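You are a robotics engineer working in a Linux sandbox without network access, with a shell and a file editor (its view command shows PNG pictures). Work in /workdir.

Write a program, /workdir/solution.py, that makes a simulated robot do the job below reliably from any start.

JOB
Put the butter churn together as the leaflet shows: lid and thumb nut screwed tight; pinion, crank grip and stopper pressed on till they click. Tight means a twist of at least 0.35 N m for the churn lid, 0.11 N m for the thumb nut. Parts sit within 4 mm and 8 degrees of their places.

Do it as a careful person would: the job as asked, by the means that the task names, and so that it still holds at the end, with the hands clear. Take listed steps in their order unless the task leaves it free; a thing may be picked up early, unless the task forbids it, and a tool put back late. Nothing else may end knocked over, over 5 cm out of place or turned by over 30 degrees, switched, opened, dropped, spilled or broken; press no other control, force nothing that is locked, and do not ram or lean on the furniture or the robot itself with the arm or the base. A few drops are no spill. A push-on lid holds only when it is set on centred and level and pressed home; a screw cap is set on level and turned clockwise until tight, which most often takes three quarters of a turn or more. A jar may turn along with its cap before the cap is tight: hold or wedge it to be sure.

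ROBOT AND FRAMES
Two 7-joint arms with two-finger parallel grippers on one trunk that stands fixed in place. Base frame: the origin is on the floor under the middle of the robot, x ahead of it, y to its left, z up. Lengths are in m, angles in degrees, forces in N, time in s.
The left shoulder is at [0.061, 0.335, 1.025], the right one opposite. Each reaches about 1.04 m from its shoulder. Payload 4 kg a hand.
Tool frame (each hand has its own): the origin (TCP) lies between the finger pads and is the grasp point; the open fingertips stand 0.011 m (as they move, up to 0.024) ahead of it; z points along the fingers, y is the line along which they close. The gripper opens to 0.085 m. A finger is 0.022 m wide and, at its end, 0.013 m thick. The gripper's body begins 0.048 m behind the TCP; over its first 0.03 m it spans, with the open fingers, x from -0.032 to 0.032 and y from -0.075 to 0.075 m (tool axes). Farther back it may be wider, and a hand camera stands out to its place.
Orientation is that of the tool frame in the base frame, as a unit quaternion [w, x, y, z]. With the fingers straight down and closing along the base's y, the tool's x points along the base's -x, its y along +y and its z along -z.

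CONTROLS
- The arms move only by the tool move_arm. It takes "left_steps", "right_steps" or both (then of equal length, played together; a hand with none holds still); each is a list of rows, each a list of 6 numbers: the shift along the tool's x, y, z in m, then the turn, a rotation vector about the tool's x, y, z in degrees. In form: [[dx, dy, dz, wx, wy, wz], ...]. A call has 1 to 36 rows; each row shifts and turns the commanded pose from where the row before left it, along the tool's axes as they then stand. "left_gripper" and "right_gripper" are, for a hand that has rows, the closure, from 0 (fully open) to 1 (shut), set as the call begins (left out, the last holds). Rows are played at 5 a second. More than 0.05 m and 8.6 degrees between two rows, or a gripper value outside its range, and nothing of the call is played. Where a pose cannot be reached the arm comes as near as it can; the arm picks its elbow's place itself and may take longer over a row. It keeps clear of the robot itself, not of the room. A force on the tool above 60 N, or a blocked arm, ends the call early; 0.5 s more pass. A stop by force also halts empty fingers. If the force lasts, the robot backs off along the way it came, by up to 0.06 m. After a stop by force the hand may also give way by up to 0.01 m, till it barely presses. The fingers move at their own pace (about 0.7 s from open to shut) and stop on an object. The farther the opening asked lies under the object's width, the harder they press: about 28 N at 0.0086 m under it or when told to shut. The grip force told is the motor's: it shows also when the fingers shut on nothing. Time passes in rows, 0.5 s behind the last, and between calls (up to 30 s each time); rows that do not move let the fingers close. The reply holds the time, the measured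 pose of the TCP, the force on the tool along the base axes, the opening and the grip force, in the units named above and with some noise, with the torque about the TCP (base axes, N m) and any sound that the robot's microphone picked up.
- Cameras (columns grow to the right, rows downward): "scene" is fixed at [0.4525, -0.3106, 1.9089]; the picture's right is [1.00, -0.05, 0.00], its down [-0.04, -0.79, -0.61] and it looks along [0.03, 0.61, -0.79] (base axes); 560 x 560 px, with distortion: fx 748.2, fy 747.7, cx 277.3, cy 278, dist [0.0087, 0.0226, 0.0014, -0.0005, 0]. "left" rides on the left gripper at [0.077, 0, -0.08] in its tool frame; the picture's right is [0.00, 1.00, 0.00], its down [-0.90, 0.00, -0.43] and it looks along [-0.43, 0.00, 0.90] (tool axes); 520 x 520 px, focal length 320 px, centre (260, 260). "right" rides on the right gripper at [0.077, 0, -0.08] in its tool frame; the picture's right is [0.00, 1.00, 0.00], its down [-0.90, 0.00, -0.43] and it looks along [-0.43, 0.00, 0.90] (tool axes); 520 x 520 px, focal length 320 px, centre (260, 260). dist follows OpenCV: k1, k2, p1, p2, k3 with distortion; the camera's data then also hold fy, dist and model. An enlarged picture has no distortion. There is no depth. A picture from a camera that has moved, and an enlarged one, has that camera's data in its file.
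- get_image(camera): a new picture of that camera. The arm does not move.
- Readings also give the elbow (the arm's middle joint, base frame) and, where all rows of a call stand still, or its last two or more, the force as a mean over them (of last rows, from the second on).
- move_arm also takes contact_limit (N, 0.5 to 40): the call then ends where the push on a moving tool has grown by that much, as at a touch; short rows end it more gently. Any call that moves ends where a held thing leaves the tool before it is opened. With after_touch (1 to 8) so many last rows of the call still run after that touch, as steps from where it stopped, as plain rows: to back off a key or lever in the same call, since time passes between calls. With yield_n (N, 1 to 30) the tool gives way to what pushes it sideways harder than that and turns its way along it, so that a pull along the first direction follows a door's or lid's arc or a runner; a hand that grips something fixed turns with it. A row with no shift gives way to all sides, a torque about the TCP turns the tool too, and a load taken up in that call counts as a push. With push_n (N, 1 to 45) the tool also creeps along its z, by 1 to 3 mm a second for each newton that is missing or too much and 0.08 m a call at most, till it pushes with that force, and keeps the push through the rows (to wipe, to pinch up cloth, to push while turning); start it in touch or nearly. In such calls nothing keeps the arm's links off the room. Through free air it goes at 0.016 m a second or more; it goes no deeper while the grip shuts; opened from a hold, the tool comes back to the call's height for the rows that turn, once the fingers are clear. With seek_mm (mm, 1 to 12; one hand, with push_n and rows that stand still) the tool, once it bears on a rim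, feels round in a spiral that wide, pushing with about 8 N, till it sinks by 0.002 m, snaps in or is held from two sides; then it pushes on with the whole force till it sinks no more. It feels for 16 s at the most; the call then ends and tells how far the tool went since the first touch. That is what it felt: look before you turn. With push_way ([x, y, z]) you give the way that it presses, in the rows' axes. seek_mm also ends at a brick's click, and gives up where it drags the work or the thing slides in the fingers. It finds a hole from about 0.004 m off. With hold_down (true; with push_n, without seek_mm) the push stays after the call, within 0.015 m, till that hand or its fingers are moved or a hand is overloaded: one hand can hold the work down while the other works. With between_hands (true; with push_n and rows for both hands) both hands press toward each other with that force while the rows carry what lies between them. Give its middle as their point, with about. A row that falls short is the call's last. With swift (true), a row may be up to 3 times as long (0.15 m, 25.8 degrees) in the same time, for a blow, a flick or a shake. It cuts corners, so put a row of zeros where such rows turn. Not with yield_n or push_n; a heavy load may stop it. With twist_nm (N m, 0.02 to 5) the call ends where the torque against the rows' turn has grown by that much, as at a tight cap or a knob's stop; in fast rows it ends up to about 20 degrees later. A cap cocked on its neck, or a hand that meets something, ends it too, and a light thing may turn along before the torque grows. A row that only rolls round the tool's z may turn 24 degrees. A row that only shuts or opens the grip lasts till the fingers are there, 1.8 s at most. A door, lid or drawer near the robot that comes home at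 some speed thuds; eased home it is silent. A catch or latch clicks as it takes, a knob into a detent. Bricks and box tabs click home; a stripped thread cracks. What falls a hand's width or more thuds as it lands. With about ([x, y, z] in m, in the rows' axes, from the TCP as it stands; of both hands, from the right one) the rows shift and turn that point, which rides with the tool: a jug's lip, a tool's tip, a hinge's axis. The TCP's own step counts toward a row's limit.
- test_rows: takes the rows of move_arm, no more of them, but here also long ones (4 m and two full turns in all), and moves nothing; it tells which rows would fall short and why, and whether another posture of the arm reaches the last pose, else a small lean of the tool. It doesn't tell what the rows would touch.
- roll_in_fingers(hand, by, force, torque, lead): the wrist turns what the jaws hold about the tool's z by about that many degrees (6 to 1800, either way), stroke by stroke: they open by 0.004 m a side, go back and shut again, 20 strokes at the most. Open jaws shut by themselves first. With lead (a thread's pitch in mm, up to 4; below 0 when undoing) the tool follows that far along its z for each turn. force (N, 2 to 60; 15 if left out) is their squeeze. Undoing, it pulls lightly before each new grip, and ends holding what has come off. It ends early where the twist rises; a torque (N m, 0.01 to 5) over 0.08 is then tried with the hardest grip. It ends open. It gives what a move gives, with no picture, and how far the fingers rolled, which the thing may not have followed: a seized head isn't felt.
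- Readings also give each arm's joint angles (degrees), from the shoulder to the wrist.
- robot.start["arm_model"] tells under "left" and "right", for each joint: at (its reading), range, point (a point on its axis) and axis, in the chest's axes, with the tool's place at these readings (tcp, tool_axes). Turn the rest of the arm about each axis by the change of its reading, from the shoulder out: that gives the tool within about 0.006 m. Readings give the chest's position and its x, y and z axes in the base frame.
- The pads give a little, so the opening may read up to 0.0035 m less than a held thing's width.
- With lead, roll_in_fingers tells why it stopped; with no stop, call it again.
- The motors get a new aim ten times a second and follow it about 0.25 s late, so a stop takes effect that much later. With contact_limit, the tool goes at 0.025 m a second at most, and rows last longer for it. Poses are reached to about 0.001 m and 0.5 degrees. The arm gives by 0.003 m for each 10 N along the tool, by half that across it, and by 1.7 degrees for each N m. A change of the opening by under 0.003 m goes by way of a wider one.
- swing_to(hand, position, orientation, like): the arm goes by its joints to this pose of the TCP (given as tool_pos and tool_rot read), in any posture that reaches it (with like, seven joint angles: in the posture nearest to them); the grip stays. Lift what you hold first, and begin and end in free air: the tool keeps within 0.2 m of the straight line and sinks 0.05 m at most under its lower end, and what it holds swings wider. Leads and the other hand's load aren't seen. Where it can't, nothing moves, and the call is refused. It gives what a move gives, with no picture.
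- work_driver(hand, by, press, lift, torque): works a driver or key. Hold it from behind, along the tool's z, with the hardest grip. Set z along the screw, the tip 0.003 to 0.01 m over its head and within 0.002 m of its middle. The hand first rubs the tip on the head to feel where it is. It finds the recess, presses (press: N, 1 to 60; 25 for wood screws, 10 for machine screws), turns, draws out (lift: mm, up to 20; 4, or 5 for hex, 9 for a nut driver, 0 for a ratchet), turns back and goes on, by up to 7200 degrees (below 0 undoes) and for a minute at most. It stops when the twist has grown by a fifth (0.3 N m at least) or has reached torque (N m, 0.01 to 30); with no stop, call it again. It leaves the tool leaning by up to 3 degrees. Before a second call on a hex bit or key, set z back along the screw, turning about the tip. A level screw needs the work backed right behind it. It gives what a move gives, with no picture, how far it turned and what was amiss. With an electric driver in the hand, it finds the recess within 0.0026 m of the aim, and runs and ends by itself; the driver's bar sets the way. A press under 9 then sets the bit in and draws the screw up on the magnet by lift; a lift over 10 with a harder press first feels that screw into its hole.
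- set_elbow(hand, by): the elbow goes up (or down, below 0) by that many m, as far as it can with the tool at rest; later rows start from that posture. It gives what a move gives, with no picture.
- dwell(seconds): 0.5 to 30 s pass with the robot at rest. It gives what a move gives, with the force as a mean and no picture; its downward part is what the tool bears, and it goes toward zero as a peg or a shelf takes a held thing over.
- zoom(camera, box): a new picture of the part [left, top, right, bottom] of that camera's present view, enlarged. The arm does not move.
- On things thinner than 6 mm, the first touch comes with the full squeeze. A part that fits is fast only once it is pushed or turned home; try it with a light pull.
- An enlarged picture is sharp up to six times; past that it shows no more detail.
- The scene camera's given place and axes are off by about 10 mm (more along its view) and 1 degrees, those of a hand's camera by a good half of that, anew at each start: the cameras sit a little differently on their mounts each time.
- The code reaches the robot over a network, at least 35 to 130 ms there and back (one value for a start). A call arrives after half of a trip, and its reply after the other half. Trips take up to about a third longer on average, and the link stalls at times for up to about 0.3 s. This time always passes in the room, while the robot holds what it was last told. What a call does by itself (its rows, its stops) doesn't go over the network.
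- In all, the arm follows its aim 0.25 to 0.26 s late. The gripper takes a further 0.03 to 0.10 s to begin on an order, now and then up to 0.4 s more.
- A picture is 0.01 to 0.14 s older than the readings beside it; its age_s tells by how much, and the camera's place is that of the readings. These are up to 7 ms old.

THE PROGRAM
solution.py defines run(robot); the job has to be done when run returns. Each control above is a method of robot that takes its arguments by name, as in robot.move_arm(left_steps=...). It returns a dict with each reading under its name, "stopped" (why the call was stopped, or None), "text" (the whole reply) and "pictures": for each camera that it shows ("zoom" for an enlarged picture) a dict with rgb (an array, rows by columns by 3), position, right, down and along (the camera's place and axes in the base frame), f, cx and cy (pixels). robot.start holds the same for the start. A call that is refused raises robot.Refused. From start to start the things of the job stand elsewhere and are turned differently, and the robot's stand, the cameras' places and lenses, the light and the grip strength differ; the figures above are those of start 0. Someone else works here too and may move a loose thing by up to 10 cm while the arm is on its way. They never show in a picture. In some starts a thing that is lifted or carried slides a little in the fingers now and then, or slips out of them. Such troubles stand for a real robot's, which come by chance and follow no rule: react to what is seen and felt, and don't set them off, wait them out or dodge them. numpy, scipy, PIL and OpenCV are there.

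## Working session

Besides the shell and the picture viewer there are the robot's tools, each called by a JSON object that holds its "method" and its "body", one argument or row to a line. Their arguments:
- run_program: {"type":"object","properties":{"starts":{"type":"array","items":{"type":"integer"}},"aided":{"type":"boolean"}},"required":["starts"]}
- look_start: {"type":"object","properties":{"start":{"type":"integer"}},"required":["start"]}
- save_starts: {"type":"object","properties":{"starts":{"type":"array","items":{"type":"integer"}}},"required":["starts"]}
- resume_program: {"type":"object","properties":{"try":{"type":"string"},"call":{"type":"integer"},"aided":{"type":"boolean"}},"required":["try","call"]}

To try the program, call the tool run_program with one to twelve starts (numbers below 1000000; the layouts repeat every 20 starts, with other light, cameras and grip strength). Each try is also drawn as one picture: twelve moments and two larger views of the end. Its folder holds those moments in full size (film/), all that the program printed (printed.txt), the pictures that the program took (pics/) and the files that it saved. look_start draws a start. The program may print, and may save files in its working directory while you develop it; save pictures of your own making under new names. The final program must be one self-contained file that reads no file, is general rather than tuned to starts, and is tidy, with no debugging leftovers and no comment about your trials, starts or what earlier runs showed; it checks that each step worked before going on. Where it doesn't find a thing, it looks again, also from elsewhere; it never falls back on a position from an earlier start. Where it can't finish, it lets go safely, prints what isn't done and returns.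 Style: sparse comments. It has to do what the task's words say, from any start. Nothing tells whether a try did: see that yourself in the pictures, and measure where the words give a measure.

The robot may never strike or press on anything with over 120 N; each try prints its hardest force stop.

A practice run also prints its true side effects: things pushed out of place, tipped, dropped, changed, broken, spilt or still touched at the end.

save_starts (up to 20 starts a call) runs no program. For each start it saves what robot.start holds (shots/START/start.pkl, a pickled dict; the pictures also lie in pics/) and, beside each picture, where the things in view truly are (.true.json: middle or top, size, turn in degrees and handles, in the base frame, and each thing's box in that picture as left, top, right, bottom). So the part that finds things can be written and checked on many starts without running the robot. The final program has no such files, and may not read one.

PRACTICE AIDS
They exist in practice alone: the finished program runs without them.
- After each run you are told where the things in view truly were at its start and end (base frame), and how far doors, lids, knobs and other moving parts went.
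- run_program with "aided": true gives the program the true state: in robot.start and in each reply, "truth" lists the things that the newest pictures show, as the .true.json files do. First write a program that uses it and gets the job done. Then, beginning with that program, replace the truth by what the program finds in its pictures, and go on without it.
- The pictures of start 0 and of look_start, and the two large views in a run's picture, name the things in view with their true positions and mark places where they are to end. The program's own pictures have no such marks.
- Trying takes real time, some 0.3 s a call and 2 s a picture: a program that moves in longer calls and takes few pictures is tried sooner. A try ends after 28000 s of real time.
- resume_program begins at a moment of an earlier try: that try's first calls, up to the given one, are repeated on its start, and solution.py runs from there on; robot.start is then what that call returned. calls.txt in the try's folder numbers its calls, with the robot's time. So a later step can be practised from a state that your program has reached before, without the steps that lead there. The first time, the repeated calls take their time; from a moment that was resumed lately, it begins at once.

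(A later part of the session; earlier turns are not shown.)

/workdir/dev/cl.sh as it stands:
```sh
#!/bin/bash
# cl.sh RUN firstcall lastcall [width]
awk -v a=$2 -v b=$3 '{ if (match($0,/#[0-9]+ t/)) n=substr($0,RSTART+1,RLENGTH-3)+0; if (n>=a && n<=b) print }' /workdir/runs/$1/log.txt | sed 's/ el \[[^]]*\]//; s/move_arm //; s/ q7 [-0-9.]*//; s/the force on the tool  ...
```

```bash
cd /workdir && dev/cl.sh 035_start66 143 172 190; echo; dev/cl.sh 035_start69 154 178 190
```

```text
 #143 t188.7 {3, cl: 6} (422.0,391.1,818.3 yaw -90.3 tilt 7.9) F [-0.8, 0.6, 0.4] Tz 0.0 w 0.0485
 #144 t191.6 {11, cl: 6} (422.2,396.9,777.9 yaw -89.9 tilt 7.9) F [-0.2, -0.1, 0.0] Tz -0.02 w 0.0485
 #145 t192.8 {1, gripper: 1.0} (422.3,396.9,778.1 yaw -89.9 tilt 7.9) F [-0.4, 0.2, 0.4] Tz 0.01 w 0.0269
 #146 t194.4 {5} (422.0,396.7,807.9 yaw -89.9 tilt 7.9) F [0.1, -0.2, -0.4] Tz -0.02 w 0.0269
 grip bush s=0.88 skew 8.0 (1.1,0.1,-37.8 yaw 89.1 tilt 8.0) True
> set_on bush
 #148 t198.5 {16} (576.0,450.2,1000.6 yaw -37.4 tilt 7.9) F [0.3, 0.1, 0.0] Tz 0.02 w 0.0269
 locate lid Fit(521.6,491.7,853.1 yaw -48.2 tilt 0.0) s=0.63
 grip bush s=0.84 skew 8.0 (1.0,0.0,-37.7 yaw 89.1 tilt 8.0) True
 #151 t200.8 {6} (524.6,489.3,981.6 yaw -37.4 tilt 7.9) F [0.5, -0.1, -1.7] Tz -0.01 w 0.0269
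 grip bush s=0.89 skew 7.8 (0.8,0.0,-37.4 yaw 89.1 tilt 7.8) True
 > shaft_tip
  locate tip Fit(523.3,491.2,746.6 yaw -46.2 tilt 0.0) s=0.89
 < shaft_tip [0.5233 0.4912 0.9086] 
 #154 t203.4 {8, cl: 6} (527.2,488.1,952.0 yaw -37.4 tilt 7.9) F [0.2, -0.4, 0.4] Tz -0.01 w 0.0269
 > slide_on (521.6,491.7,873.8 yaw 51.8 tilt 0.0) (523.3,491.2,908.8 yaw 51.8 tilt 0.0)
  #155 t204.7 {12, cl: 6} (527.4,488.5,947.0 yaw -37.4 tilt 7.9) F [0.4, -0.3, 0.4] Tz 0.01 w 0.0269 stopped in row 3 : TOUCH
  #156 t206.3 {5, push_n: 7.0} (527.9,488.4,946.9 yaw -37.3 tilt 7.9) F [0.0, 0.4, 6.8] Tz 0.03 w 0.0269
 < slide_on False 
 #157 t208.1 {6} (527.8,488.6,966.9 yaw -37.4 tilt 7.9) F [0.2, 0.1, -0.5] Tz -0.03 w 0.0269
 #158 t209.2 {2} (527.8,488.6,966.8 yaw -37.4 tilt 7.9) F [-0.7, 0.3, -0.6] Tz -0.03 w 0.0269
! set_on Trouble('it does not go on')
> set_on bush
 #159 t211.8 {10} (547.7,429.2,1000.7 yaw -67.0 tilt 7.8) F [-0.3, -0.5, 0.1] Tz 0.02 w 0.0269
 locate lid Fit(521.8,492.0,853.1 yaw -48.0 tilt 0.0) s=0.62
 grip bush s=0.85 skew 7.4 (0.8,0.0,-37.6 yaw 89.1 tilt 7.4) True
 #162 t214.2 {6} (522.7,487.7,980.6 yaw -67.0 tilt 7.5) F [-0.8, -0.3, 0.6] Tz -0.01 w 0.0269
 grip bush s=0.90 skew 7.0 (0.5,0.1,-37.5 yaw 89.1 tilt 7.0) True
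 > shaft_tip
  locate tip Fit(522.7,491.0,746.6 yaw -75.4 tilt 0.0) s=0.91
 < shaft_tip [0.5227 0.491  0.9086] 
 #165 t216.7 {8, cl: 6} (524.5,486.7,952.0 yaw -67.1 tilt 7.0) F [-0.5, 0.1, 0.0] Tz -0.02 w 0.0269
 > slide_on (521.8,492.0,873.8 yaw 22.0 tilt 0.0) (522.7,491.0,908.8 yaw 22.0 tilt 0.0)
  #166 t219.8 {12, cl: 6} (523.0,488.0,911.3 yaw -67.0 tilt 7.1) F [-1.6, -0.6, 3.1] Tz 0.02 w 0.0269
  #167 t221.4 {5, push_n: 7.0} (523.0,488.0,911.2 yaw -67.0 tilt 7.1) F [-2.1, -0.1, 7.1] Tz 0.03 w 0.0269
 < slide_on True 
> fasten bush
 #168 t223.0 {5, push_n: 1.0} (523.0,488.0,911.3 yaw -67.1 tilt 7.0) F [-1.5, -0.7, 0.3] Tz 0.02 w 0.0269
 #169 t224.1 {1, gripper: 0.542} (523.0,488.0,911.3 yaw -67.1 tilt 7.0) F [1.3, -0.2, 0.1] Tz 0.0 w 0.0393
 #170 t225.9 {6} (525.6,481.5,971.2 yaw -67.1 tilt 7.0) F [0.6, 0.8, 0.1] Tz 0.01 w 0.0393
 locate bush Fit(522.7,491.3,874.5 yaw 22.3 tilt 0.0) s=0.88
 TRUTH churn jar [0.504, 0.511, 0.802] -49.0 tilt 0 [0.74, 0.865]
 TRUTH shaft bush [0.522, 0.491, 0.883] 59.0 tilt 0 [0.873, 0.893]
> pick pinion
 #172 t227.4 {3} (526.5,480.3,985.7 yaw -67.1 tilt 7.0) F [0.1, 0.3, -0.4] Tz -0.03 w 0.0393

 #155 t247.2 {17} (629.0,457.3,1002.3 yaw -50.2 tilt 0.8) F [-0.8, -0.2, -0.4] Tz -0.01 w 0.0264
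 #156 t248.3 {2} (629.0,457.3,1002.0 yaw -50.2 tilt 0.8) F [0.5, -0.4, 0.3] Tz 0.03 w 0.0264
 locate lid Fit(592.2,500.2,853.3 yaw -70.1 tilt 0.0) s=0.64
 grip bush s=0.88 skew 0.8 (-1.9,-0.2,-36.4 yaw 30.3 tilt 0.8) True
 #159 t250.4 {5} (594.4,498.0,978.9 yaw -50.2 tilt 0.8) F [-0.5, -0.2, 0.3] Tz -0.04 w 0.0264
 grip bush s=0.87 skew 0.6 (-2.0,-0.3,-36.3 yaw 30.3 tilt 0.6) True
 > shaft_tip
  locate tip Fit(584.4,496.8,746.8 yaw -57.3 tilt 0.0) s=0.44
 < shaft_tip [0.5844 0.4968 0.9088] 
 #162 t253.2 {9, cl: 6} (586.4,494.9,950.1 yaw -50.2 tilt 0.8) F [0.2, 0.2, 0.4] Tz 0.01 w 0.0264
 > slide_on (592.2,500.2,874.0 yaw -20.1 tilt 0.0) (584.4,496.8,909.0 yaw -20.1 tilt 0.0)
  #163 t254.5 {12, cl: 6} (588.0,494.1,945.6 yaw -50.1 tilt 0.7) F [-0.7, -0.1, 0.7] Tz 0.0 w 0.0264 stopped in row 4 : TOUCH
  #164 t256.1 {5, push_n: 7.0} (588.7,494.4,945.4 yaw -50.1 tilt 0.8) F [0.6, -0.4, 6.9] Tz 0.03 w 0.0264
 < slide_on False 
 #165 t257.9 {6} (588.2,494.8,964.7 yaw -50.1 tilt 0.8) F [0.7, 0.0, -0.4] Tz 0.0 w 0.0264
 #166 t259.0 {2} (588.2,494.8,964.7 yaw -50.1 tilt 0.8) F [0.3, 0.7, 0.1] Tz -0.01 w 0.0264
! set_on Trouble('it does not go on')
> set_on bush
 #167 t261.4 {9} (599.8,445.5,1000.3 yaw -80.4 tilt 0.6) F [-0.4, -0.9, -0.5] Tz -0.04 w 0.0264
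 locate lid Fit(592.9,499.1,853.3 yaw -70.2 tilt 0.0) s=0.58
 grip bush s=0.86 skew 0.7 (-2.0,-0.2,-36.3 yaw 30.3 tilt 0.7) True
 #170 t263.6 {5} (593.4,497.1,981.5 yaw -80.8 tilt 0.8) F [0.3, 0.6, 0.2] Tz 0.01 w 0.0264
 grip bush s=0.88 skew 0.7 (-2.0,-0.2,-36.3 yaw 30.3 tilt 0.7) True
 > shaft_tip
  locate tip Fit(590.6,498.3,746.8 yaw -88.6 tilt 0.0) s=0.59
 < shaft_tip [0.5906 0.4983 0.9088] 
 #173 t266.1 {8, cl: 6} (592.1,495.8,950.2 yaw -80.8 tilt 0.8) F [-0.5, 0.7, -0.1] Tz -0.02 w 0.0264
 > slide_on (592.9,499.1,874.0 yaw -50.2 tilt 0.0) (590.6,498.3,909.0 yaw -50.2 tilt 0.0)
  #174 t269.1 {12, cl: 6} (592.8,497.5,909.9 yaw -80.8 tilt 0.9) F [-3.3, 0.6, 2.7] Tz 0.01 w 0.0264
  #175 t270.7 {5, push_n: 7.0} (592.8,497.6,909.8 yaw -80.8 tilt 0.8) F [-4.1, 0.5, 6.2] Tz 0.0 w 0.0264
 < slide_on True 
> fasten bush
 #176 t272.3 {5, push_n: 1.0} (592.9,497.6,909.9 yaw -80.8 tilt 0.9) F [-2.5, 0.3, 1.5] Tz 0.0 w 0.0264
 #177 t273.3 {1, gripper: 0.548} (594.1,496.9,909.2 yaw -80.8 tilt 0.9) F [0.9, 0.5, 0.3] Tz 0.0 w 0.0384
 #178 t275.1 {6} (595.4,496.0,971.7 yaw -80.8 tilt 0.9) F [0.5, 0.1, -0.3] Tz 0.02 w 0.0384
```

```bash
cd /workdir && dev/cl.sh 035_start64 284 317 190 | grep -v "steps: 4\|{4, push"; echo; dev/cl.sh 035_start68 252 271 190; dev/ov.py 035_start64 322,323,324,336,337,338
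```

```text
 #285 t450.5 {8, cl: 6} (620.0,524.0,980.3 yaw -14.2 tilt 0.4) F [0.2, 0.0, 0.4] Tz 0.03 w 0.0262
 > slide_on (620.4,524.3,937.3 yaw 30.8 tilt 0.0) (620.4,524.3,937.3 yaw 30.8 tilt 0.0)
  #286 t452.0 {4, cl: 6} (620.7,524.3,974.5 yaw -14.2 tilt 0.2) F [2.7, 1.3, 3.1] Tz 0.01 w 0.0262
  #287 t453.6 {5, push_n: 7.0} (620.7,524.2,974.5 yaw -14.4 tilt 0.2) F [1.4, 0.3, 7.2] Tz -0.03 w 0.0268
 < slide_on True 
> fasten nut
 #288 t520.2 roll_in_fingers  (621.9,524.1,971.8 yaw 35.9 tilt 0.4) F [-0.2, -0.4, 0.0] Tz -0.01 w 0.0402 fingers rolled: 1030.0 strokes: 6
 #289 t599.1 roll_in_fingers  (622.7,523.7,969.6 yaw 113.2 tilt 0.7) F [-0.1, -0.7, -0.2] Tz 0.02 w 0.0396 fingers rolled: 871.0 strokes: 7 stopped: the twist at the wrist rose to the torque
 #290 t603.4 {18} (621.8,523.6,970.0 yaw -131.5 tilt 1.1) F [1.2, 0.7, 0.6] Tz -0.02 w 0.0396
 #291 t604.6 {1, gripper: 1.0} (621.8,523.6,970.1 yaw -131.6 tilt 1.1) F [-0.5, -0.1, 0.3] Tz -0.01 w 0.0271
 #307 t627.8 {5, push_n: 1.0} (622.6,524.0,970.1 yaw -153.6 tilt 1.1) F [-0.5, 0.0, 3.4] Tz 0.21 w 0.0271
 #308 t628.9 {1, gripper: 0.54} (622.3,523.8,969.2 yaw -154.1 tilt 1.0) F [0.6, 0.3, -0.1] Tz 0.0 w 0.0396
 #309 t634.5 {25, gripper: 0.0} (641.8,523.0,1037.9 yaw -1.9 tilt 0.4) F [-0.3, 0.2, 0.0] Tz 0.03 w 0.0853
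 locate lid Fit(589.1,540.0,852.3 yaw -23.1 tilt 0.0) s=0.66
 locate nut Fit(622.4,524.7,931.2 yaw -104.4 tilt 0.1) s=0.82
 > square_crank
  locate crank Fit(622.6,525.3,918.3 yaw -26.0 tilt 1.5) s=0.68
 TRUTH churn jar [0.566, 0.549, 0.802] -24.0 tilt 0 [0.74, 0.865]
 TRUTH churn crank [0.651, 0.511, 0.934] -26.0 tilt 2 [0.916, 0.951]
 TRUTH thumb nut [0.623, 0.524, 0.942] -104.0 tilt 0 [0.931, 0.953]
> pick grip
 #313 t640.9 {20, gripper: 0.435} (651.8,168.5,845.5 yaw -60.3 tilt 7.9) F [-0.5, 0.8, 1.2] Tz 0.02 w 0.0481
 #314 t641.9 {2} (651.9,168.5,845.6 yaw -60.3 tilt 7.9) F [0.5, 0.1, -0.1] Tz -0.01 w 0.0481
 locate grip Fit(659.4,158.0,739.5 yaw -0.2 tilt 0.5) s=0.70
 locate grip Fit(659.8,157.9,739.3 yaw 0.0 tilt 0.0) s=0.66
 AT grip (659.8,157.9,739.3 yaw 0.0 tilt 0.0) mid [0.6598 0.1579 0.7613]
 TRUTH crank grip [0.66, 0.157, 0.762] 79.0 tilt 0 [0.74, 0.784]
 #316 t644.0 {3, cl: 6} (654.5,165.7,826.8 yaw -60.2 tilt 7.9) F [0.2, 0.8, 1.0] Tz 0.04 w 0.0481
 #317 t646.7 {10, cl: 6} (656.2,160.4,788.1 yaw -60.3 tilt 7.9) F [0.8, 0.0, -0.1] Tz 0.02 w 0.0481

  #255 t527.6 {6, gripper: 0.176} (671.7,475.4,1009.6 yaw -17.4 tilt 0.5) F [-0.1, 0.2, -0.2] Tz 0.01 w 0.0699
  #256 t530.6 {12, cl: 6} (671.1,474.8,958.8 yaw -17.5 tilt 0.1) F [0.6, -0.8, 0.1] Tz -0.01 w 0.0699
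  #257 t531.8 {1, gripper: 0.529} (671.1,474.9,958.8 yaw -17.5 tilt 0.1) F [0.2, -0.1, 0.4] Tz 0.0 w 0.0402
  #258 t532.8 {1, gripper: 0.765} (671.0,474.9,958.8 yaw -17.5 tilt 0.1) F [0.3, 0.1, -0.3] Tz 0.03 w 0.0199
  #259 t533.7 {1, gripper: 0.882} (671.0,474.9,958.8 yaw -17.5 tilt 0.1) F [-0.7, -0.4, 0.6] Tz 0.0 w 0.0101
  #260 t535.1 {1, gripper: 0.294} (670.9,474.9,959.1 yaw -17.5 tilt 0.1) F [-0.4, -0.6, -0.2] Tz 0.01 w 0.0603
  #261 t536.3 {3} (671.0,474.8,974.0 yaw -17.4 tilt 0.1) F [0.1, -0.5, 0.3] Tz -0.02 w 0.0603
  #262 t538.5 {8, gripper: 0.0} (633.6,492.2,1038.3 yaw -4.4 tilt 0.3) F [-0.4, -0.7, -0.5] Tz -0.02 w 0.0852
  locate lid Fit(579.2,504.8,853.1 yaw -17.4 tilt 0.0) s=0.62
  locate crank Fit(613.9,493.0,919.2 yaw -17.7 tilt 1.5) s=0.67
 TRUTH churn jar [0.555, 0.513, 0.802] -22.0 tilt 0 [0.74, 0.865]
 TRUTH churn crank [0.643, 0.483, 0.934] -18.0 tilt 2 [0.916, 0.951]
 TRUTH thumb nut [0.614, 0.492, 0.942] -51.0 tilt 0 [0.931, 0.953]
> pick grip
 #265 t543.0 {15, gripper: 0.435} (774.1,310.7,847.8 yaw -40.0 tilt 8.0) F [-0.2, -0.7, 0.1] Tz 0.01 w 0.0486
 locate grip Fit(783.0,303.3,739.6 yaw -0.1 tilt 0.3) s=0.64
 locate grip Fit(782.7,303.4,740.1 yaw 0.0 tilt 0.0) s=0.63
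 AT grip (782.7,303.4,740.1 yaw 0.0 tilt 0.0) mid [0.7827 0.3034 0.7621]
 TRUTH crank grip [0.783, 0.302, 0.762] 41.0 tilt 0 [0.74, 0.784]
 #267 t544.9 {3, cl: 6} (775.2,308.9,828.9 yaw -40.0 tilt 8.0) F [-0.1, 0.2, 0.3] Tz -0.01 w 0.0486
 #268 t547.6 {11, cl: 6} (778.4,305.5,788.3 yaw -40.0 tilt 8.0) F [0.1, 0.1, 0.2] Tz 0.03 w 0.0486
 #269 t548.8 {1, gripper: 1.0} (778.7,305.2,788.5 yaw -40.0 tilt 8.1) F [0.8, 0.6, 1.0] Tz -0.01 w 0.0258
 #270 t550.4 {5} (779.7,304.8,819.2 yaw -39.8 tilt 8.0) F [0.4, 0.7, 0.6] Tz 0.01 w 0.0258
 grip grip s=0.59 skew 8.4 (-3.5,-0.0,-48.1 yaw 40.3 tilt 8.4) True
> set_on grip
```

View /workdir/v/a.png

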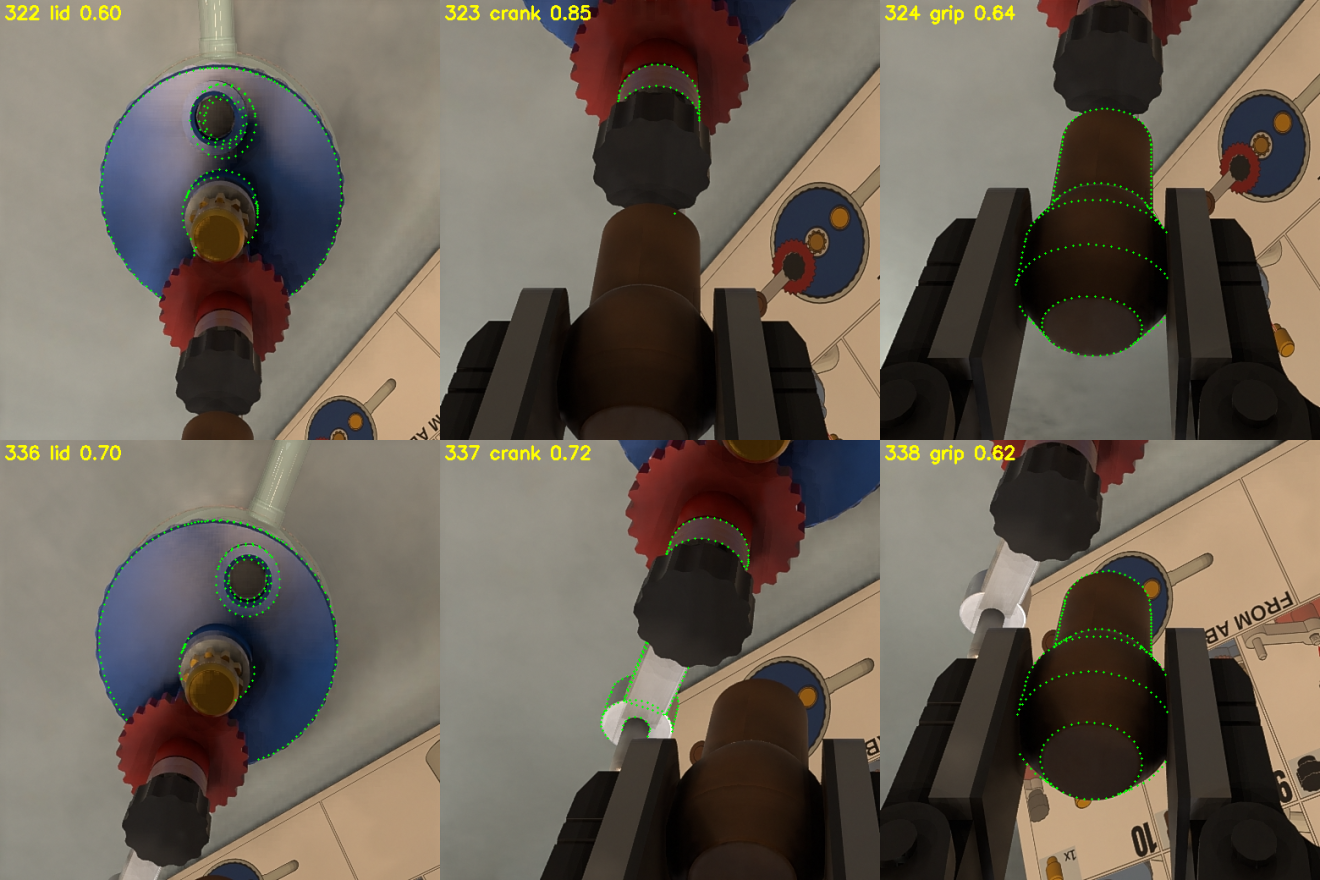

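```bash
cd /workdir && dev/ov.py 035_start66 153,164; cp v/a.png v/b.png; dev/ov.py 035_start69 161,172; python3 -c "
import cv2,numpy as np
cv2.imwrite('/workdir/v/a.png',np.vstack([cv2.imread('/workdir/v/b.png'),cv2.imread('/workdir/v/a.png')]))"; cat dev/c_vision.py | sed -n 1,175p
```

```text
# ------------------------------------------------------------------ vision

EDGE_CONTRAST = 0.015


class View:
    """A picture with its camera's pose, corrected by the mounting error `mount`."""

    def __init__(self, picture, mount=None):
        self.told = Pose(picture["position"], Rotation.from_matrix(
            np.column_stack([picture[k] for k in ("right", "down", "along")])).as_matrix())
        self.pose = self.told @ (mount or Pose())
        self.f, self.centre = picture["f"], np.array([picture["cx"], picture["cy"]]) - 0.5
        self.tone = np.log(cv2.GaussianBlur(np.asarray(picture["rgb"], np.float32), (0, 0), 0.9) + 25)
        self.size = np.array(self.tone.shape[1::-1])
        self.screens, self.shade = [], []

    def gradients(self):
        return [cv2.Sobel(self.tone, cv2.CV_32F, *d) / 8 for d in ((1, 0), (0, 1))]

    def project(self, X):
        C = (np.asarray(X) - self.pose.p) @ self.pose.R
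        return self.centre + self.f * C[..., :2] / np.maximum(C[..., 2:], 1e-3)

    def rays(self, U):
        U = (np.asarray(U, float) - self.centre) / self.f
        return np.concatenate([U, np.ones_like(U[..., :1])], axis=-1) @ self.pose.R.T

    def on_plane(self, U, z):
        d = self.rays(U)
        return self.pose.p + d * (z - self.pose.p[2]) / d[..., 2:]

    def scale(self, X):
        return self.f / ((X - self.pose.p) @ self.pose.axis)

    def sample(self, image, U):
        flat = np.asarray(U, np.float32).reshape(-1, U.shape[-2], 2)
        out = cv2.remap(image, flat, None, cv2.INTER_LINEAR, borderMode=cv2.BORDER_REPLICATE)
        return out.reshape(U.shape[:-1] + image.shape[2:])

    def silhouette(self, things):
        mask = np.zeros(self.tone.shape[:2], np.uint8)
        for shape, pose in things:
            for skin in shape.skins:
                X = pose(skin)
                X = X[(X - self.pose.p) @ self.pose.axis > 0.004]
                if len(X):
                    cv2.fillConvexPoly(mask, cv2.convexHull(self.project(X).round().astype(np.int32)), 1)
        return mask

    def screen(self, things):
        """Note what may hide other things: first the fingers."""
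        self.screens = things
        self.shade = [self.silhouette([thing]) > 0 for thing in things]

    def sees(self, X, margin=3):
        U = self.project(X)
        seen = ((U > margin) & (U < self.size - 1 - margin)).all(axis=1)
        u, v = np.clip(U, 0, self.size - 1).astype(int).T
        for (shape, pose), shade in zip(self.screens, self.shade):
            doubt, back = seen & shade[v, u], pose.inv()
            if doubt.any():
                seen[doubt] = ~shape.hides(back(X[doubt]), back(self.pose.p))
        return seen

    def outline(self, shape, pose, gap):
        """The shape's edges as they should show: points in its frame, pixels and pixel normals."""
        P, T = shape.edges(pose.inv()(self.pose.p), gap)
        X = pose(P)
        U = self.project(X)
        along = self.project(pose(P + 1e-4 * T)) - U
        keep = self.sees(X) & (np.linalg.norm(along, axis=1) > 2e-5 * self.scale(X))
        return P[keep], U[keep], unit(along[keep])[:, ::-1] * [1, -1]

    def contrast(self, U, N, span):
        """Edge strength along each normal, at whole pixels from -span to span."""
        steps = np.arange(-span - 1, span + 2)[:, None]
        line = U[:, None] + N[:, None] * steps
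        side = N[:, None, ::-1] * [1.5, -1.5]
        tone = sum(self.sample(self.tone, line + k * side) for k in (-1, 0, 1)) / 3
        change = (tone[:, 2:] - tone[:, :-2]) / 2
        grey = change.mean(axis=2, keepdims=True)
        return np.sqrt(grey[..., 0] ** 2 + 2 * ((change - grey) ** 2).sum(axis=2))

    @lru_cache(maxsize=4)
    def edge_field(self, pitch):
        """Edge directions as doubled angles, their length the edge's weight, spread over `pitch` pixels."""
        if pitch:
            return cv2.GaussianBlur(self.edge_field(0), (0, 0), 0.5 * pitch)
        dx, dy = (np.dstack([d.mean(axis=2), 1.4 * (d - d.mean(axis=2, keepdims=True))]) for d in self.gradients())
        xx, yy, xy = (dx * dx).sum(axis=2), (dy * dy).sum(axis=2), (dx * dy).sum(axis=2)
        return np.dstack([xx - yy, 2 * xy]) / (xx + yy + (1.5 * EDGE_CONTRAST) ** 2)[..., None]

    def match(self, U, N, width):
        """For each edge point the offset to the likeliest edge near it, and that edge's weight."""
        span = int(2.5 * width) + 2
        g = self.contrast(U, N, span)
        offsets = np.arange(1 - span, span)
        peak = (g[:, 1:-1] >= g[:, :-2]) & (g[:, 1:-1] > g[:, 2:])
        strength = g[:, 1:-1] ** 2 / (g[:, 1:-1] ** 2 + EDGE_CONTRAST ** 2) * peak
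        best = np.argmax(strength * g[:, 1:-1] ** 0.3 * np.exp(-0.5 * (offsets / width) ** 2), axis=1)
        i = np.arange(len(U))
        a, b, c = g[i, best], g[i, best + 1], g[i, best + 2]
        return offsets[best] + np.clip(0.5 * (c - a) / (2 * b - a - c + 1e-9), -0.5, 0.5), strength[i, best]


class Fit:
    def __init__(self, pose, score, matches=()):
        self.pose, self.score, self.matches = pose, score, matches


def best(fits):
    return max(fits, key=lambda fit: fit.score)


def edge_gap(shape):
    return max(1.2 * MM, shape.reach / 25)


def refine(views, shape, pose, freedom, axes=None, widths=(1.5, 0.8, 0.4, 0.3), hinge=None):
    """Pull the shape's edges onto the pictures' edges.

    `freedom` is how far it may be off along and about `axes` (mm, degrees); widths are in mm.
    """
    sigma = np.concatenate([np.multiply(freedom[:3], MM), np.radians(freedom[3:])])
    axes = np.eye(3) if axes is None else axes
    total, score, matches = np.zeros(6), 0.0, []
    for width in widths:
        pivot = pose(shape.middle if hinge is None else hinge)
        rows, gaps, weights, spreads, matches = [], [], [], [], []
        for view in views:
            P, U, N = view.outline(shape, pose, edge_gap(shape))
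            if len(P) < 12:
                continue
            X = pose(P)
            spread = max(width * MM * view.scale(pivot), 1.2)
            offset, weight = view.match(U, N, spread)
            pull = np.column_stack([((view.project(X + 1e-5 * a) - U) * N).sum(axis=1) / 1e-5 for a in np.eye(3)])
            rows.append(np.hstack([pull @ axes, np.cross(X - pivot, pull) @ axes]) * sigma)
            gaps.append(offset)
            weights.append(weight)
            spreads.append(np.full(len(P), spread))
            matches.append((view, P, U + N * offset[:, None], N, weight))
        if not rows:
            return Fit(pose, 0.0)
        J, gap, weight, spread = np.vstack(rows), *map(np.concatenate, (gaps, weights, spreads))
        step = np.zeros(6)
        for _ in range(6):
            w = weight / (1 + ((gap - J @ step) / (0.6 * spread)) ** 2) / (2 * spread) ** 2
            step = np.linalg.solve(J.T @ (J * w[:, None]) + np.eye(6), J.T @ (w * gap) - total)
        total += step
        move = step * sigma
        pose = pose.turned(Rotation.from_rotvec(axes @ move[3:]).as_matrix(), pivot).shifted(axes @ move[:3])
        score = float(np.mean(weight * np.exp(-0.5 * ((gap - J @ step) / (0.8 * spread)) ** 2)))
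    return Fit(pose, score, matches)


def slide(view, shape, pose, reach, axes=None, blur=0.5 * MM):
    """Try the shape's outline at every shift within `reach` along the first two `axes`."""
    axes = np.eye(3) if axes is None else axes
    P, U, N = view.outline(shape, pose, 1.6 * max(edge_gap(shape), 1.5 * blur))
    if len(P) < 12:
        return Fit(pose, 0.0)
    middle = pose(shape.middle)
    pitch = max(blur, 1 / view.scale(middle), reach / 25)
    ticks = np.arange(-int(reach / pitch), int(reach / pitch) + 1) * pitch
    shifts = np.dstack(np.meshgrid(ticks, ticks)).reshape(-1, 2) @ axes[:, :2].T
    x, y, z = np.float32(view.pose.inv()(pose(P)).T)[:, None] + np.float32(shifts @ view.pose.R).T[..., None]
    u, v = (w / z * np.float32(view.f) + np.float32(c) for w, c in zip((x, y), view.centre))
    field = cv2.remap(view.edge_field(max(1, round(pitch * view.scale(middle)))), u, v, cv2.INTER_LINEAR)
    across = np.column_stack([N[:, 0] ** 2 - N[:, 1] ** 2, 2 * N[:, 0] * N[:, 1]])
    scores = np.einsum("ij,j", field.reshape(len(shifts), -1), np.float32(across).ravel()) / len(P)
    return Fit(pose.shifted(shifts[np.argmax(scores)]), float(scores.max()))
```

View /workdir/v/a.png

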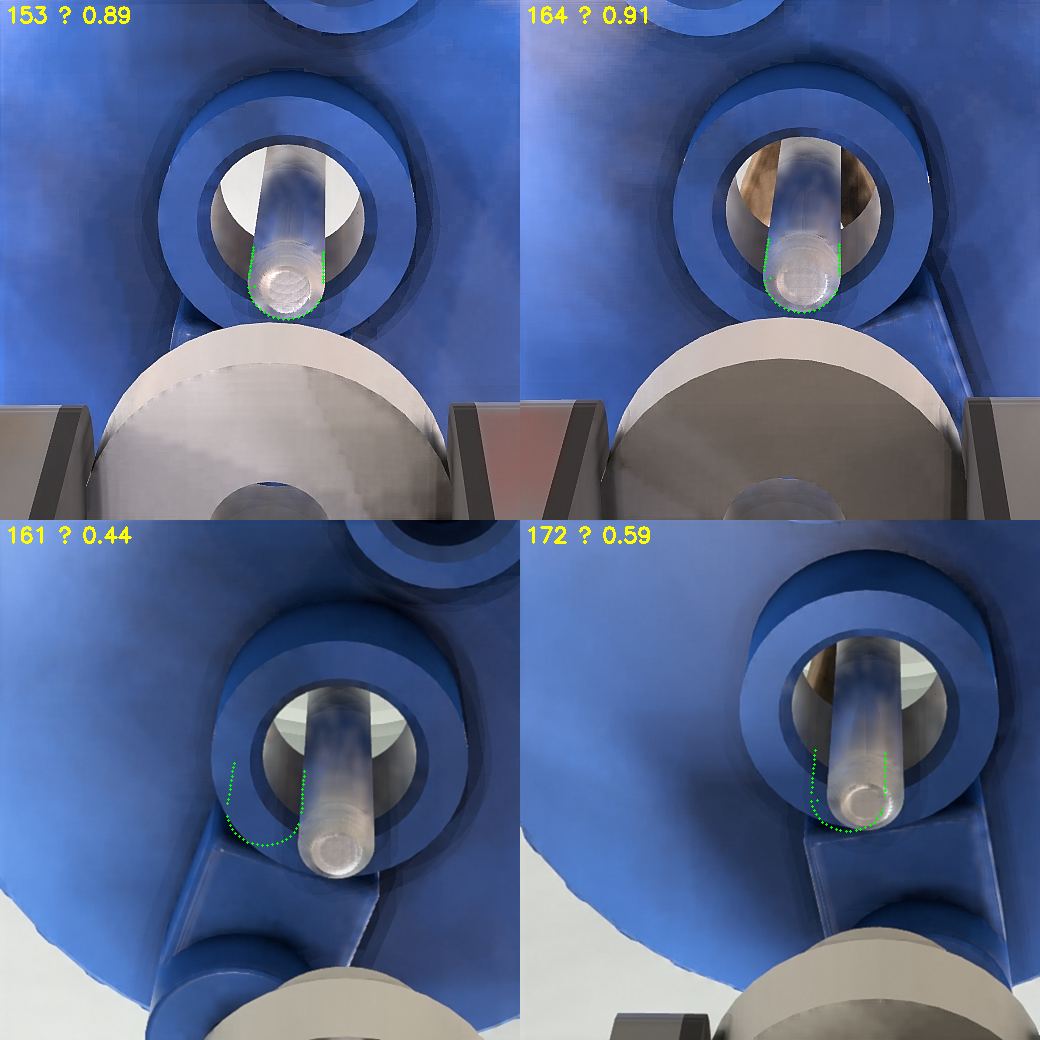

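```bash
cd /workdir && dev/cl.sh 035_start69 108 146 170 | grep -v "^ *#.*{[0-9]*}"; sed -n 1,146p dev/c2_search.py
```

```text
 #108 t149.2 {2, push_n: 14.0, twist_nm: 0.17} (581.5,497.1,901.8 yaw 102.7 tilt 0.3) F [-3.2, -4.4, 11.7] Tz 0.09 w 0.0302
 #109 t150.8 {5, push_n: 1.0} (581.5,497.4,901.9 yaw 102.6 tilt 0.3) F [0.2, -1.6, -1.9] Tz -0.03 w 0.0302
 #110 t151.8 {1, gripper: 0.456} (581.8,498.1,902.2 yaw 102.7 tilt 0.3) F [-0.5, 1.3, 0.1] Tz -0.02 w 0.0463
 #113 t160.6 set_elbow {hand: left, by: 0.15} (581.7,498.1,986.6 yaw -77.5 tilt 0.3) F [0.2, -0.6, -0.1] Tz 0.01 w 0.0463 left hand out of reach, approached as far as the
 #115 t165.4 {13, cl: 6} (581.8,498.5,902.0 yaw -77.5 tilt 0.3) F [-0.3, 0.1, 0.3] Tz -0.01 w 0.0463
 #116 t166.6 {1, gripper: 1.0} (581.4,498.5,902.1 yaw -77.1 tilt 0.2) F [-1.9, -0.4, 0.9] Tz -0.07 w 0.0302
 #117 t171.8 {23, push_n: 14.0, twist_nm: 0.17} (584.2,499.2,896.2 yaw 103.1 tilt 0.6) F [-2.1, 1.4, 14.1] Tz 0.05 w 0.0293
 #118 t173.4 {5, push_n: 1.0} (584.1,499.1,896.2 yaw 102.8 tilt 0.5) F [2.0, 1.5, -0.3] Tz -0.01 w 0.0293
 #119 t174.4 {1, gripper: 0.467} (582.4,497.1,895.3 yaw 102.8 tilt 0.5) F [-0.2, -0.1, 0.3] Tz -0.03 w 0.0454
 #123 t184.2 set_elbow {hand: left, by: 0.15} (582.0,499.5,978.9 yaw -77.2 tilt 0.8) F [0.1, -0.5, 0.8] Tz 0.03 w 0.0454 left hand out of reach, approached as far as the 
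 #125 t189.0 {13, cl: 6} (584.8,500.3,897.9 yaw -76.7 tilt 0.6) F [-0.2, -0.8, -0.1] Tz 0.02 w 0.0454
 #126 t190.0 {1, gripper: 1.0} (584.4,499.9,898.1 yaw -76.7 tilt 0.7) F [-1.8, -0.3, 0.7] Tz -0.05 w 0.0294
 #127 t195.2 {23, push_n: 14.0, twist_nm: 0.17} (586.5,499.5,894.6 yaw 114.7 tilt 0.8) F [0.1, -0.1, 0.1] Tz -0.01 w 0.0289 stopped in row 23 : the torque grew by the amo
 #128 t197.0 {6, push_n: 25.0} (586.6,499.6,894.2 yaw 110.5 tilt 1.0) F [-7.2, -1.7, 24.5] Tz 0.31 w 0.0295
 #129 t198.8 {6, push_n: 25.0} (586.8,499.6,894.1 yaw 106.3 tilt 0.9) F [-5.2, -1.8, 24.6] Tz 0.43 w 0.0295
 #130 t200.4 {5, push_n: 1.0} (586.8,499.0,894.2 yaw 105.5 tilt 1.0) F [1.8, -0.5, 0.3] Tz 0.1 w 0.0295
 #131 t201.5 {1, gripper: 0.465} (586.5,498.6,894.1 yaw 105.5 tilt 1.4) F [-0.5, 0.1, -0.2] Tz 0.02 w 0.0456
 #134 t210.2 set_elbow {hand: left, by: 0.15} (587.3,499.0,978.7 yaw -74.2 tilt 0.7) F [0.4, -0.8, -0.9] Tz -0.01 w 0.0456 left hand out of reach, approached as far as th
 #136 t214.8 {12, cl: 6} (588.5,502.9,893.4 yaw -73.5 tilt 0.8) F [-0.6, 0.5, 0.4] Tz 0.04 w 0.0456
 #137 t216.0 {1, gripper: 1.0} (587.9,502.7,894.1 yaw -73.5 tilt 0.8) F [-2.7, -0.1, 1.5] Tz -0.02 w 0.0293
 #138 t217.8 {6, push_n: 25.0} (589.5,504.9,893.9 yaw -77.3 tilt 0.3) F [-8.7, -0.6, 25.6] Tz 0.32 w 0.0293
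 #139 t219.6 {6, push_n: 25.0} (591.1,506.0,893.8 yaw -81.6 tilt 0.0) F [-4.3, 1.2, 23.8] Tz 0.47 w 0.0293
 #140 t221.4 {6, push_n: 25.0} (591.9,506.2,893.7 yaw -85.7 tilt 0.0) F [-4.1, 2.9, 25.8] Tz 0.54 w 0.0293
 #141 t223.1 {5, push_n: 1.0} (591.5,504.1,893.8 yaw -86.6 tilt 0.2) F [2.7, 2.8, 1.0] Tz 0.07 w 0.0293
 #142 t224.1 {1, gripper: 0.467} (590.0,501.6,892.8 yaw -87.1 tilt 1.0) F [-0.4, 0.3, -0.2] Tz 0.04 w 0.0457
 #145 t229.0 set_elbow {hand: left, by: 0.15} (581.7,494.6,1001.9 yaw -58.2 tilt 0.6) F [0.4, -0.7, 0.0] Tz 0.02 w 0.0457 left hand out of reach, approached as far as the
 locate lid Fit(592.6,499.9,853.3 yaw -70.2 tilt 0.0) s=0.55
 TRUTH churn jar [0.583, 0.525, 0.802] -71.0 tilt 0 [0.74, 0.865]
 TRUTH churn lid [0.592, 0.5, 0.896] -70.0 tilt 0 [0.853, 0.938]
> pick bush
# ------------------------------------------------------------------ search

ON_TABLE, ROUGHLY = (3, 3, 0.05, 0, 0, 6), (4, 4, 2, 1, 1, 8)


def disc(radius):
    return cv2.getStructuringElement(cv2.MORPH_ELLIPSE, (2 * int(radius) + 1,) * 2)


def tint(tone):
    """Red against green, yellow against blue, and brightness."""
    return tone @ np.array([[1, 0.5, 1 / 3], [-1, 0.5, 1 / 3], [0, -1, 1 / 3]], np.float32)


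def bare_table(view, slope, scale):
    """Masks of the large, plain, grey parts of a wide picture and of what the largest of them spans."""
    hue = tint(view.tone)[..., :2]
    plain = (slope < max(0.016, 3 * np.median(slope))) & (view.silhouette(view.screens[:1]) == 0)
    plain &= np.linalg.norm(hue - np.median(hue[plain & (view.tone.mean(axis=2) > 4.5)], axis=0), axis=2) < 0.1
    plain = cv2.morphologyEx(plain.astype(np.uint8), cv2.MORPH_OPEN, disc(0.005 * scale))
    _, labels, stats, _ = cv2.connectedComponentsWithStats(plain, connectivity=4)
    areas = np.append(0, stats[1:, cv2.CC_STAT_AREA])
    hull = cv2.convexHull(cv2.findNonZero(np.uint8(labels == areas.argmax())))
    return areas[labels] > 0.008 * scale ** 2, cv2.fillConvexPoly(0 * plain, hull, 1) > 0


def cores(mask, spacing):
    """The middles and radii of a mask's round patches, largest first; in pixels."""
    depth = cv2.GaussianBlur(cv2.distanceTransform(np.uint8(mask), cv2.DIST_L2, 5), (0, 0), 1)
    peaks = np.argwhere((depth == cv2.dilate(depth, disc(spacing))) & (depth > 3))
    return sorted(((peak[::-1], depth[tuple(peak)]) for peak in peaks), key=lambda core: -core[1])


def blobs(view, table, known):
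    """Places and radii of whatever stands on the bare table, or at its edge, and is not among the `known`."""
    scale = view.f / (view.pose.p[2] - table)
    slope = np.hypot(*view.gradients()).max(axis=2)
    bare, spanned = bare_table(view, slope, scale)
    taken = cv2.dilate(view.silhouette(known + view.screens[:1]), disc(0.004 * scale)) > 0
    ground, ring = np.float32(bare + 0.5 * taken), np.array([spin(a)[:2, 0] for a in range(0, 360, 10)])
    found = []
    for mask in (~bare & ~taken & spanned, ~bare & ~taken):
        for u, pixels in cores(mask, 0.008 * scale):
            radius = pixels / view.scale(view.on_plane(u, table))
            point = view.on_plane(u, table + 0.55 * radius)
            sharp = view.sample(slope, u + ring[:, None] * np.arange(pixels + 1)[:, None]).max(axis=1)
            if (0.007 < radius < 0.09 and 0.25 < distance_out(point) < 0.96
                    and view.sample(ground, u + ring * (1.5 * pixels + 5)).mean() > 0.3
                    and np.percentile(sharp, 75) > 0.035
                    and all(np.linalg.norm(point - other) > 1.2 * size or radius > 1.2 * size for other, size in found)):
                found.append((point, radius))
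    return found


def leanings(pose, *angles):
    return [pose] + [pose.turned(turn(spin(b)[:, 0], a), pose.p) for a in angles for b in range(0, 360, 30)]


def spins(shape, pose, swing, blur):
    """The pose turned about the upright through its middle, by up to `swing` degrees either way."""
    period = shape.period if abs(pose.axis[2]) > 0.99 else 360
    if period == 0:
        return [pose]
    step = min(max(np.degrees(3 * blur / shape.reach), 2), period / 4)
    count = int(min(swing, period / 2) / step)
    return [pose.turned(spin(k * step), pose(shape.middle)) for k in range(-count, count + 1)]


def locate(view, shape, guesses, reach, freedom, swing=0):
    """The best fit within `reach` (m, sideways) and `swing` (degrees) of any of the guesses."""
    blur = np.clip(reach / 16, 0.5 * MM, max(MM, shape.reach / 30))
    starts = [slide(view, shape, pose, reach, blur=blur) for guess in guesses
              for pose in spins(shape, guess, swing, blur)]
    starts.sort(key=lambda start: -start.score)
    widths = np.array([1.5, 1, 0.7, 0.4, 0.3]) * np.linspace(max(1, 1.3 * blur / MM), 1, 5)
    return best(refine([view], shape, start.pose, freedom, widths=widths) for start in starts[:4])


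def resting(name, R, point, floor):
    """The thing with its middle over `point`, turned by R and lying on `floor`; the dasher stands in its block."""
    shape = SHAPES[name]
    lift = BLOCK_FOOT * (name == "dasher") if R[2, 2] > 0.999 else -(shape.skin @ R[2]).min()
    return Pose((*(point - R @ shape.middle)[:2], floor + lift), R)


def identify(view, name, point, floor, fallen, freedom, doubt=0.0):
    """The best fit of a thing that rests near `point`, upright or, if it may have `fallen`, in any way."""
    shape, upright = SHAPES[name], resting(name, np.eye(3), point, floor)
    guesses, play = (leanings(upright, 3.2), ROUGHLY) if fallen and name == "dasher" else ([upright], freedom)
    reach = max(0.004 + 0.6 * shape.reach, doubt)
    lying = [resting(name, spin(yaw) @ R, point, floor) for R in (PARTS[name].rests if fallen else ())
             for yaw in range(0, 360, 90)]
    return best([locate(view, shape, guesses, reach, play, 180)]
                + [locate(view, shape, [pose], reach, ROUGHLY, 48) for pose in lying])


def shows_hue(view, name):
    """Whether any patch of the picture has about the thing's hue."""
    _, least, most = LOOKS[name]
    hue = tint(view.tone[::4, ::4])[..., :2]
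    hue -= np.median(hue, axis=(0, 1))
    return (np.abs(hue - np.clip(hue, least[:2], most[:2])).max(axis=2) < 0.06).mean() > 0.004


def colour_of(view, name, pose):
    """The thing's tint, and the tone of its darker reds, against what lies round it."""
    scale = view.scale(pose.p)
    inside = cv2.distanceTransform(view.silhouette([(SHAPES[name], pose)]), cv2.DIST_L2, 3) > MM * scale
    around = ~inside & (cv2.distanceTransform(np.uint8(~inside), cv2.DIST_L2, 3) < 0.015 * scale)
    if not (inside.any() and around.any()):
        return np.zeros(4)
    tone, ground = view.tone[inside], np.median(view.tone[around], axis=0)
    return np.append(np.median(tint(tone), axis=0) - tint(ground), np.percentile(tone[:, 0], 10) - ground[0])


def likeness(view, name, fit):
    """The fit's score, less what is wrong with its colour and what is hidden of it."""
    shape, (_, least, most) = SHAPES[name], LOOKS[name]
    colour = colour_of(view, name, fit.pose)
    edges, _ = shape.edges(fit.pose.inv()(view.pose.p), 2 * edge_gap(shape))
    hidden = 1 - view.sees(fit.pose(edges)).mean()
    return fit.score - np.abs(colour - np.clip(colour, least, most)) @ [1.5, 1.5, 0.5, 0.7] - 0.7 * hidden


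def solve_mount(sights, mount):
    """The camera's mounting error and the table's height, from fits of still things in many pictures."""
    names = sorted({name for name, _ in sights})
    places = [np.median([fit.pose.p for n, fit in sights if n == name], axis=0) for name in names]

    def misfit(x):
        out = []
        for name, fit in sights:
            view, P, U, N, weight = fit.matches[0]
            view.pose = view.told @ mount @ small_move(x[:6])
            k = 7 + 2 * names.index(name)
            pose = Pose((*x[k:k + 2], x[6]), fit.pose.R)
            out.append(((view.project(pose(P)) - U) * N).sum(axis=1) * weight / view.scale(pose.p))
        return np.concatenate(out) / (0.2 * MM)

    x = np.concatenate([np.zeros(6), [np.median([p[2] for p in places])], *(p[:2] for p in places)])
    for loss in ("soft_l1", "cauchy"):
        x = least_squares(misfit, x, loss=loss, x_scale=1e-3, max_nfev=40).x
    misfit(x)
    return mount @ small_move(x[:6]), x[6], {name: x[7 + 2 * k:9 + 2 * k] for k, name in enumerate(names)}
```

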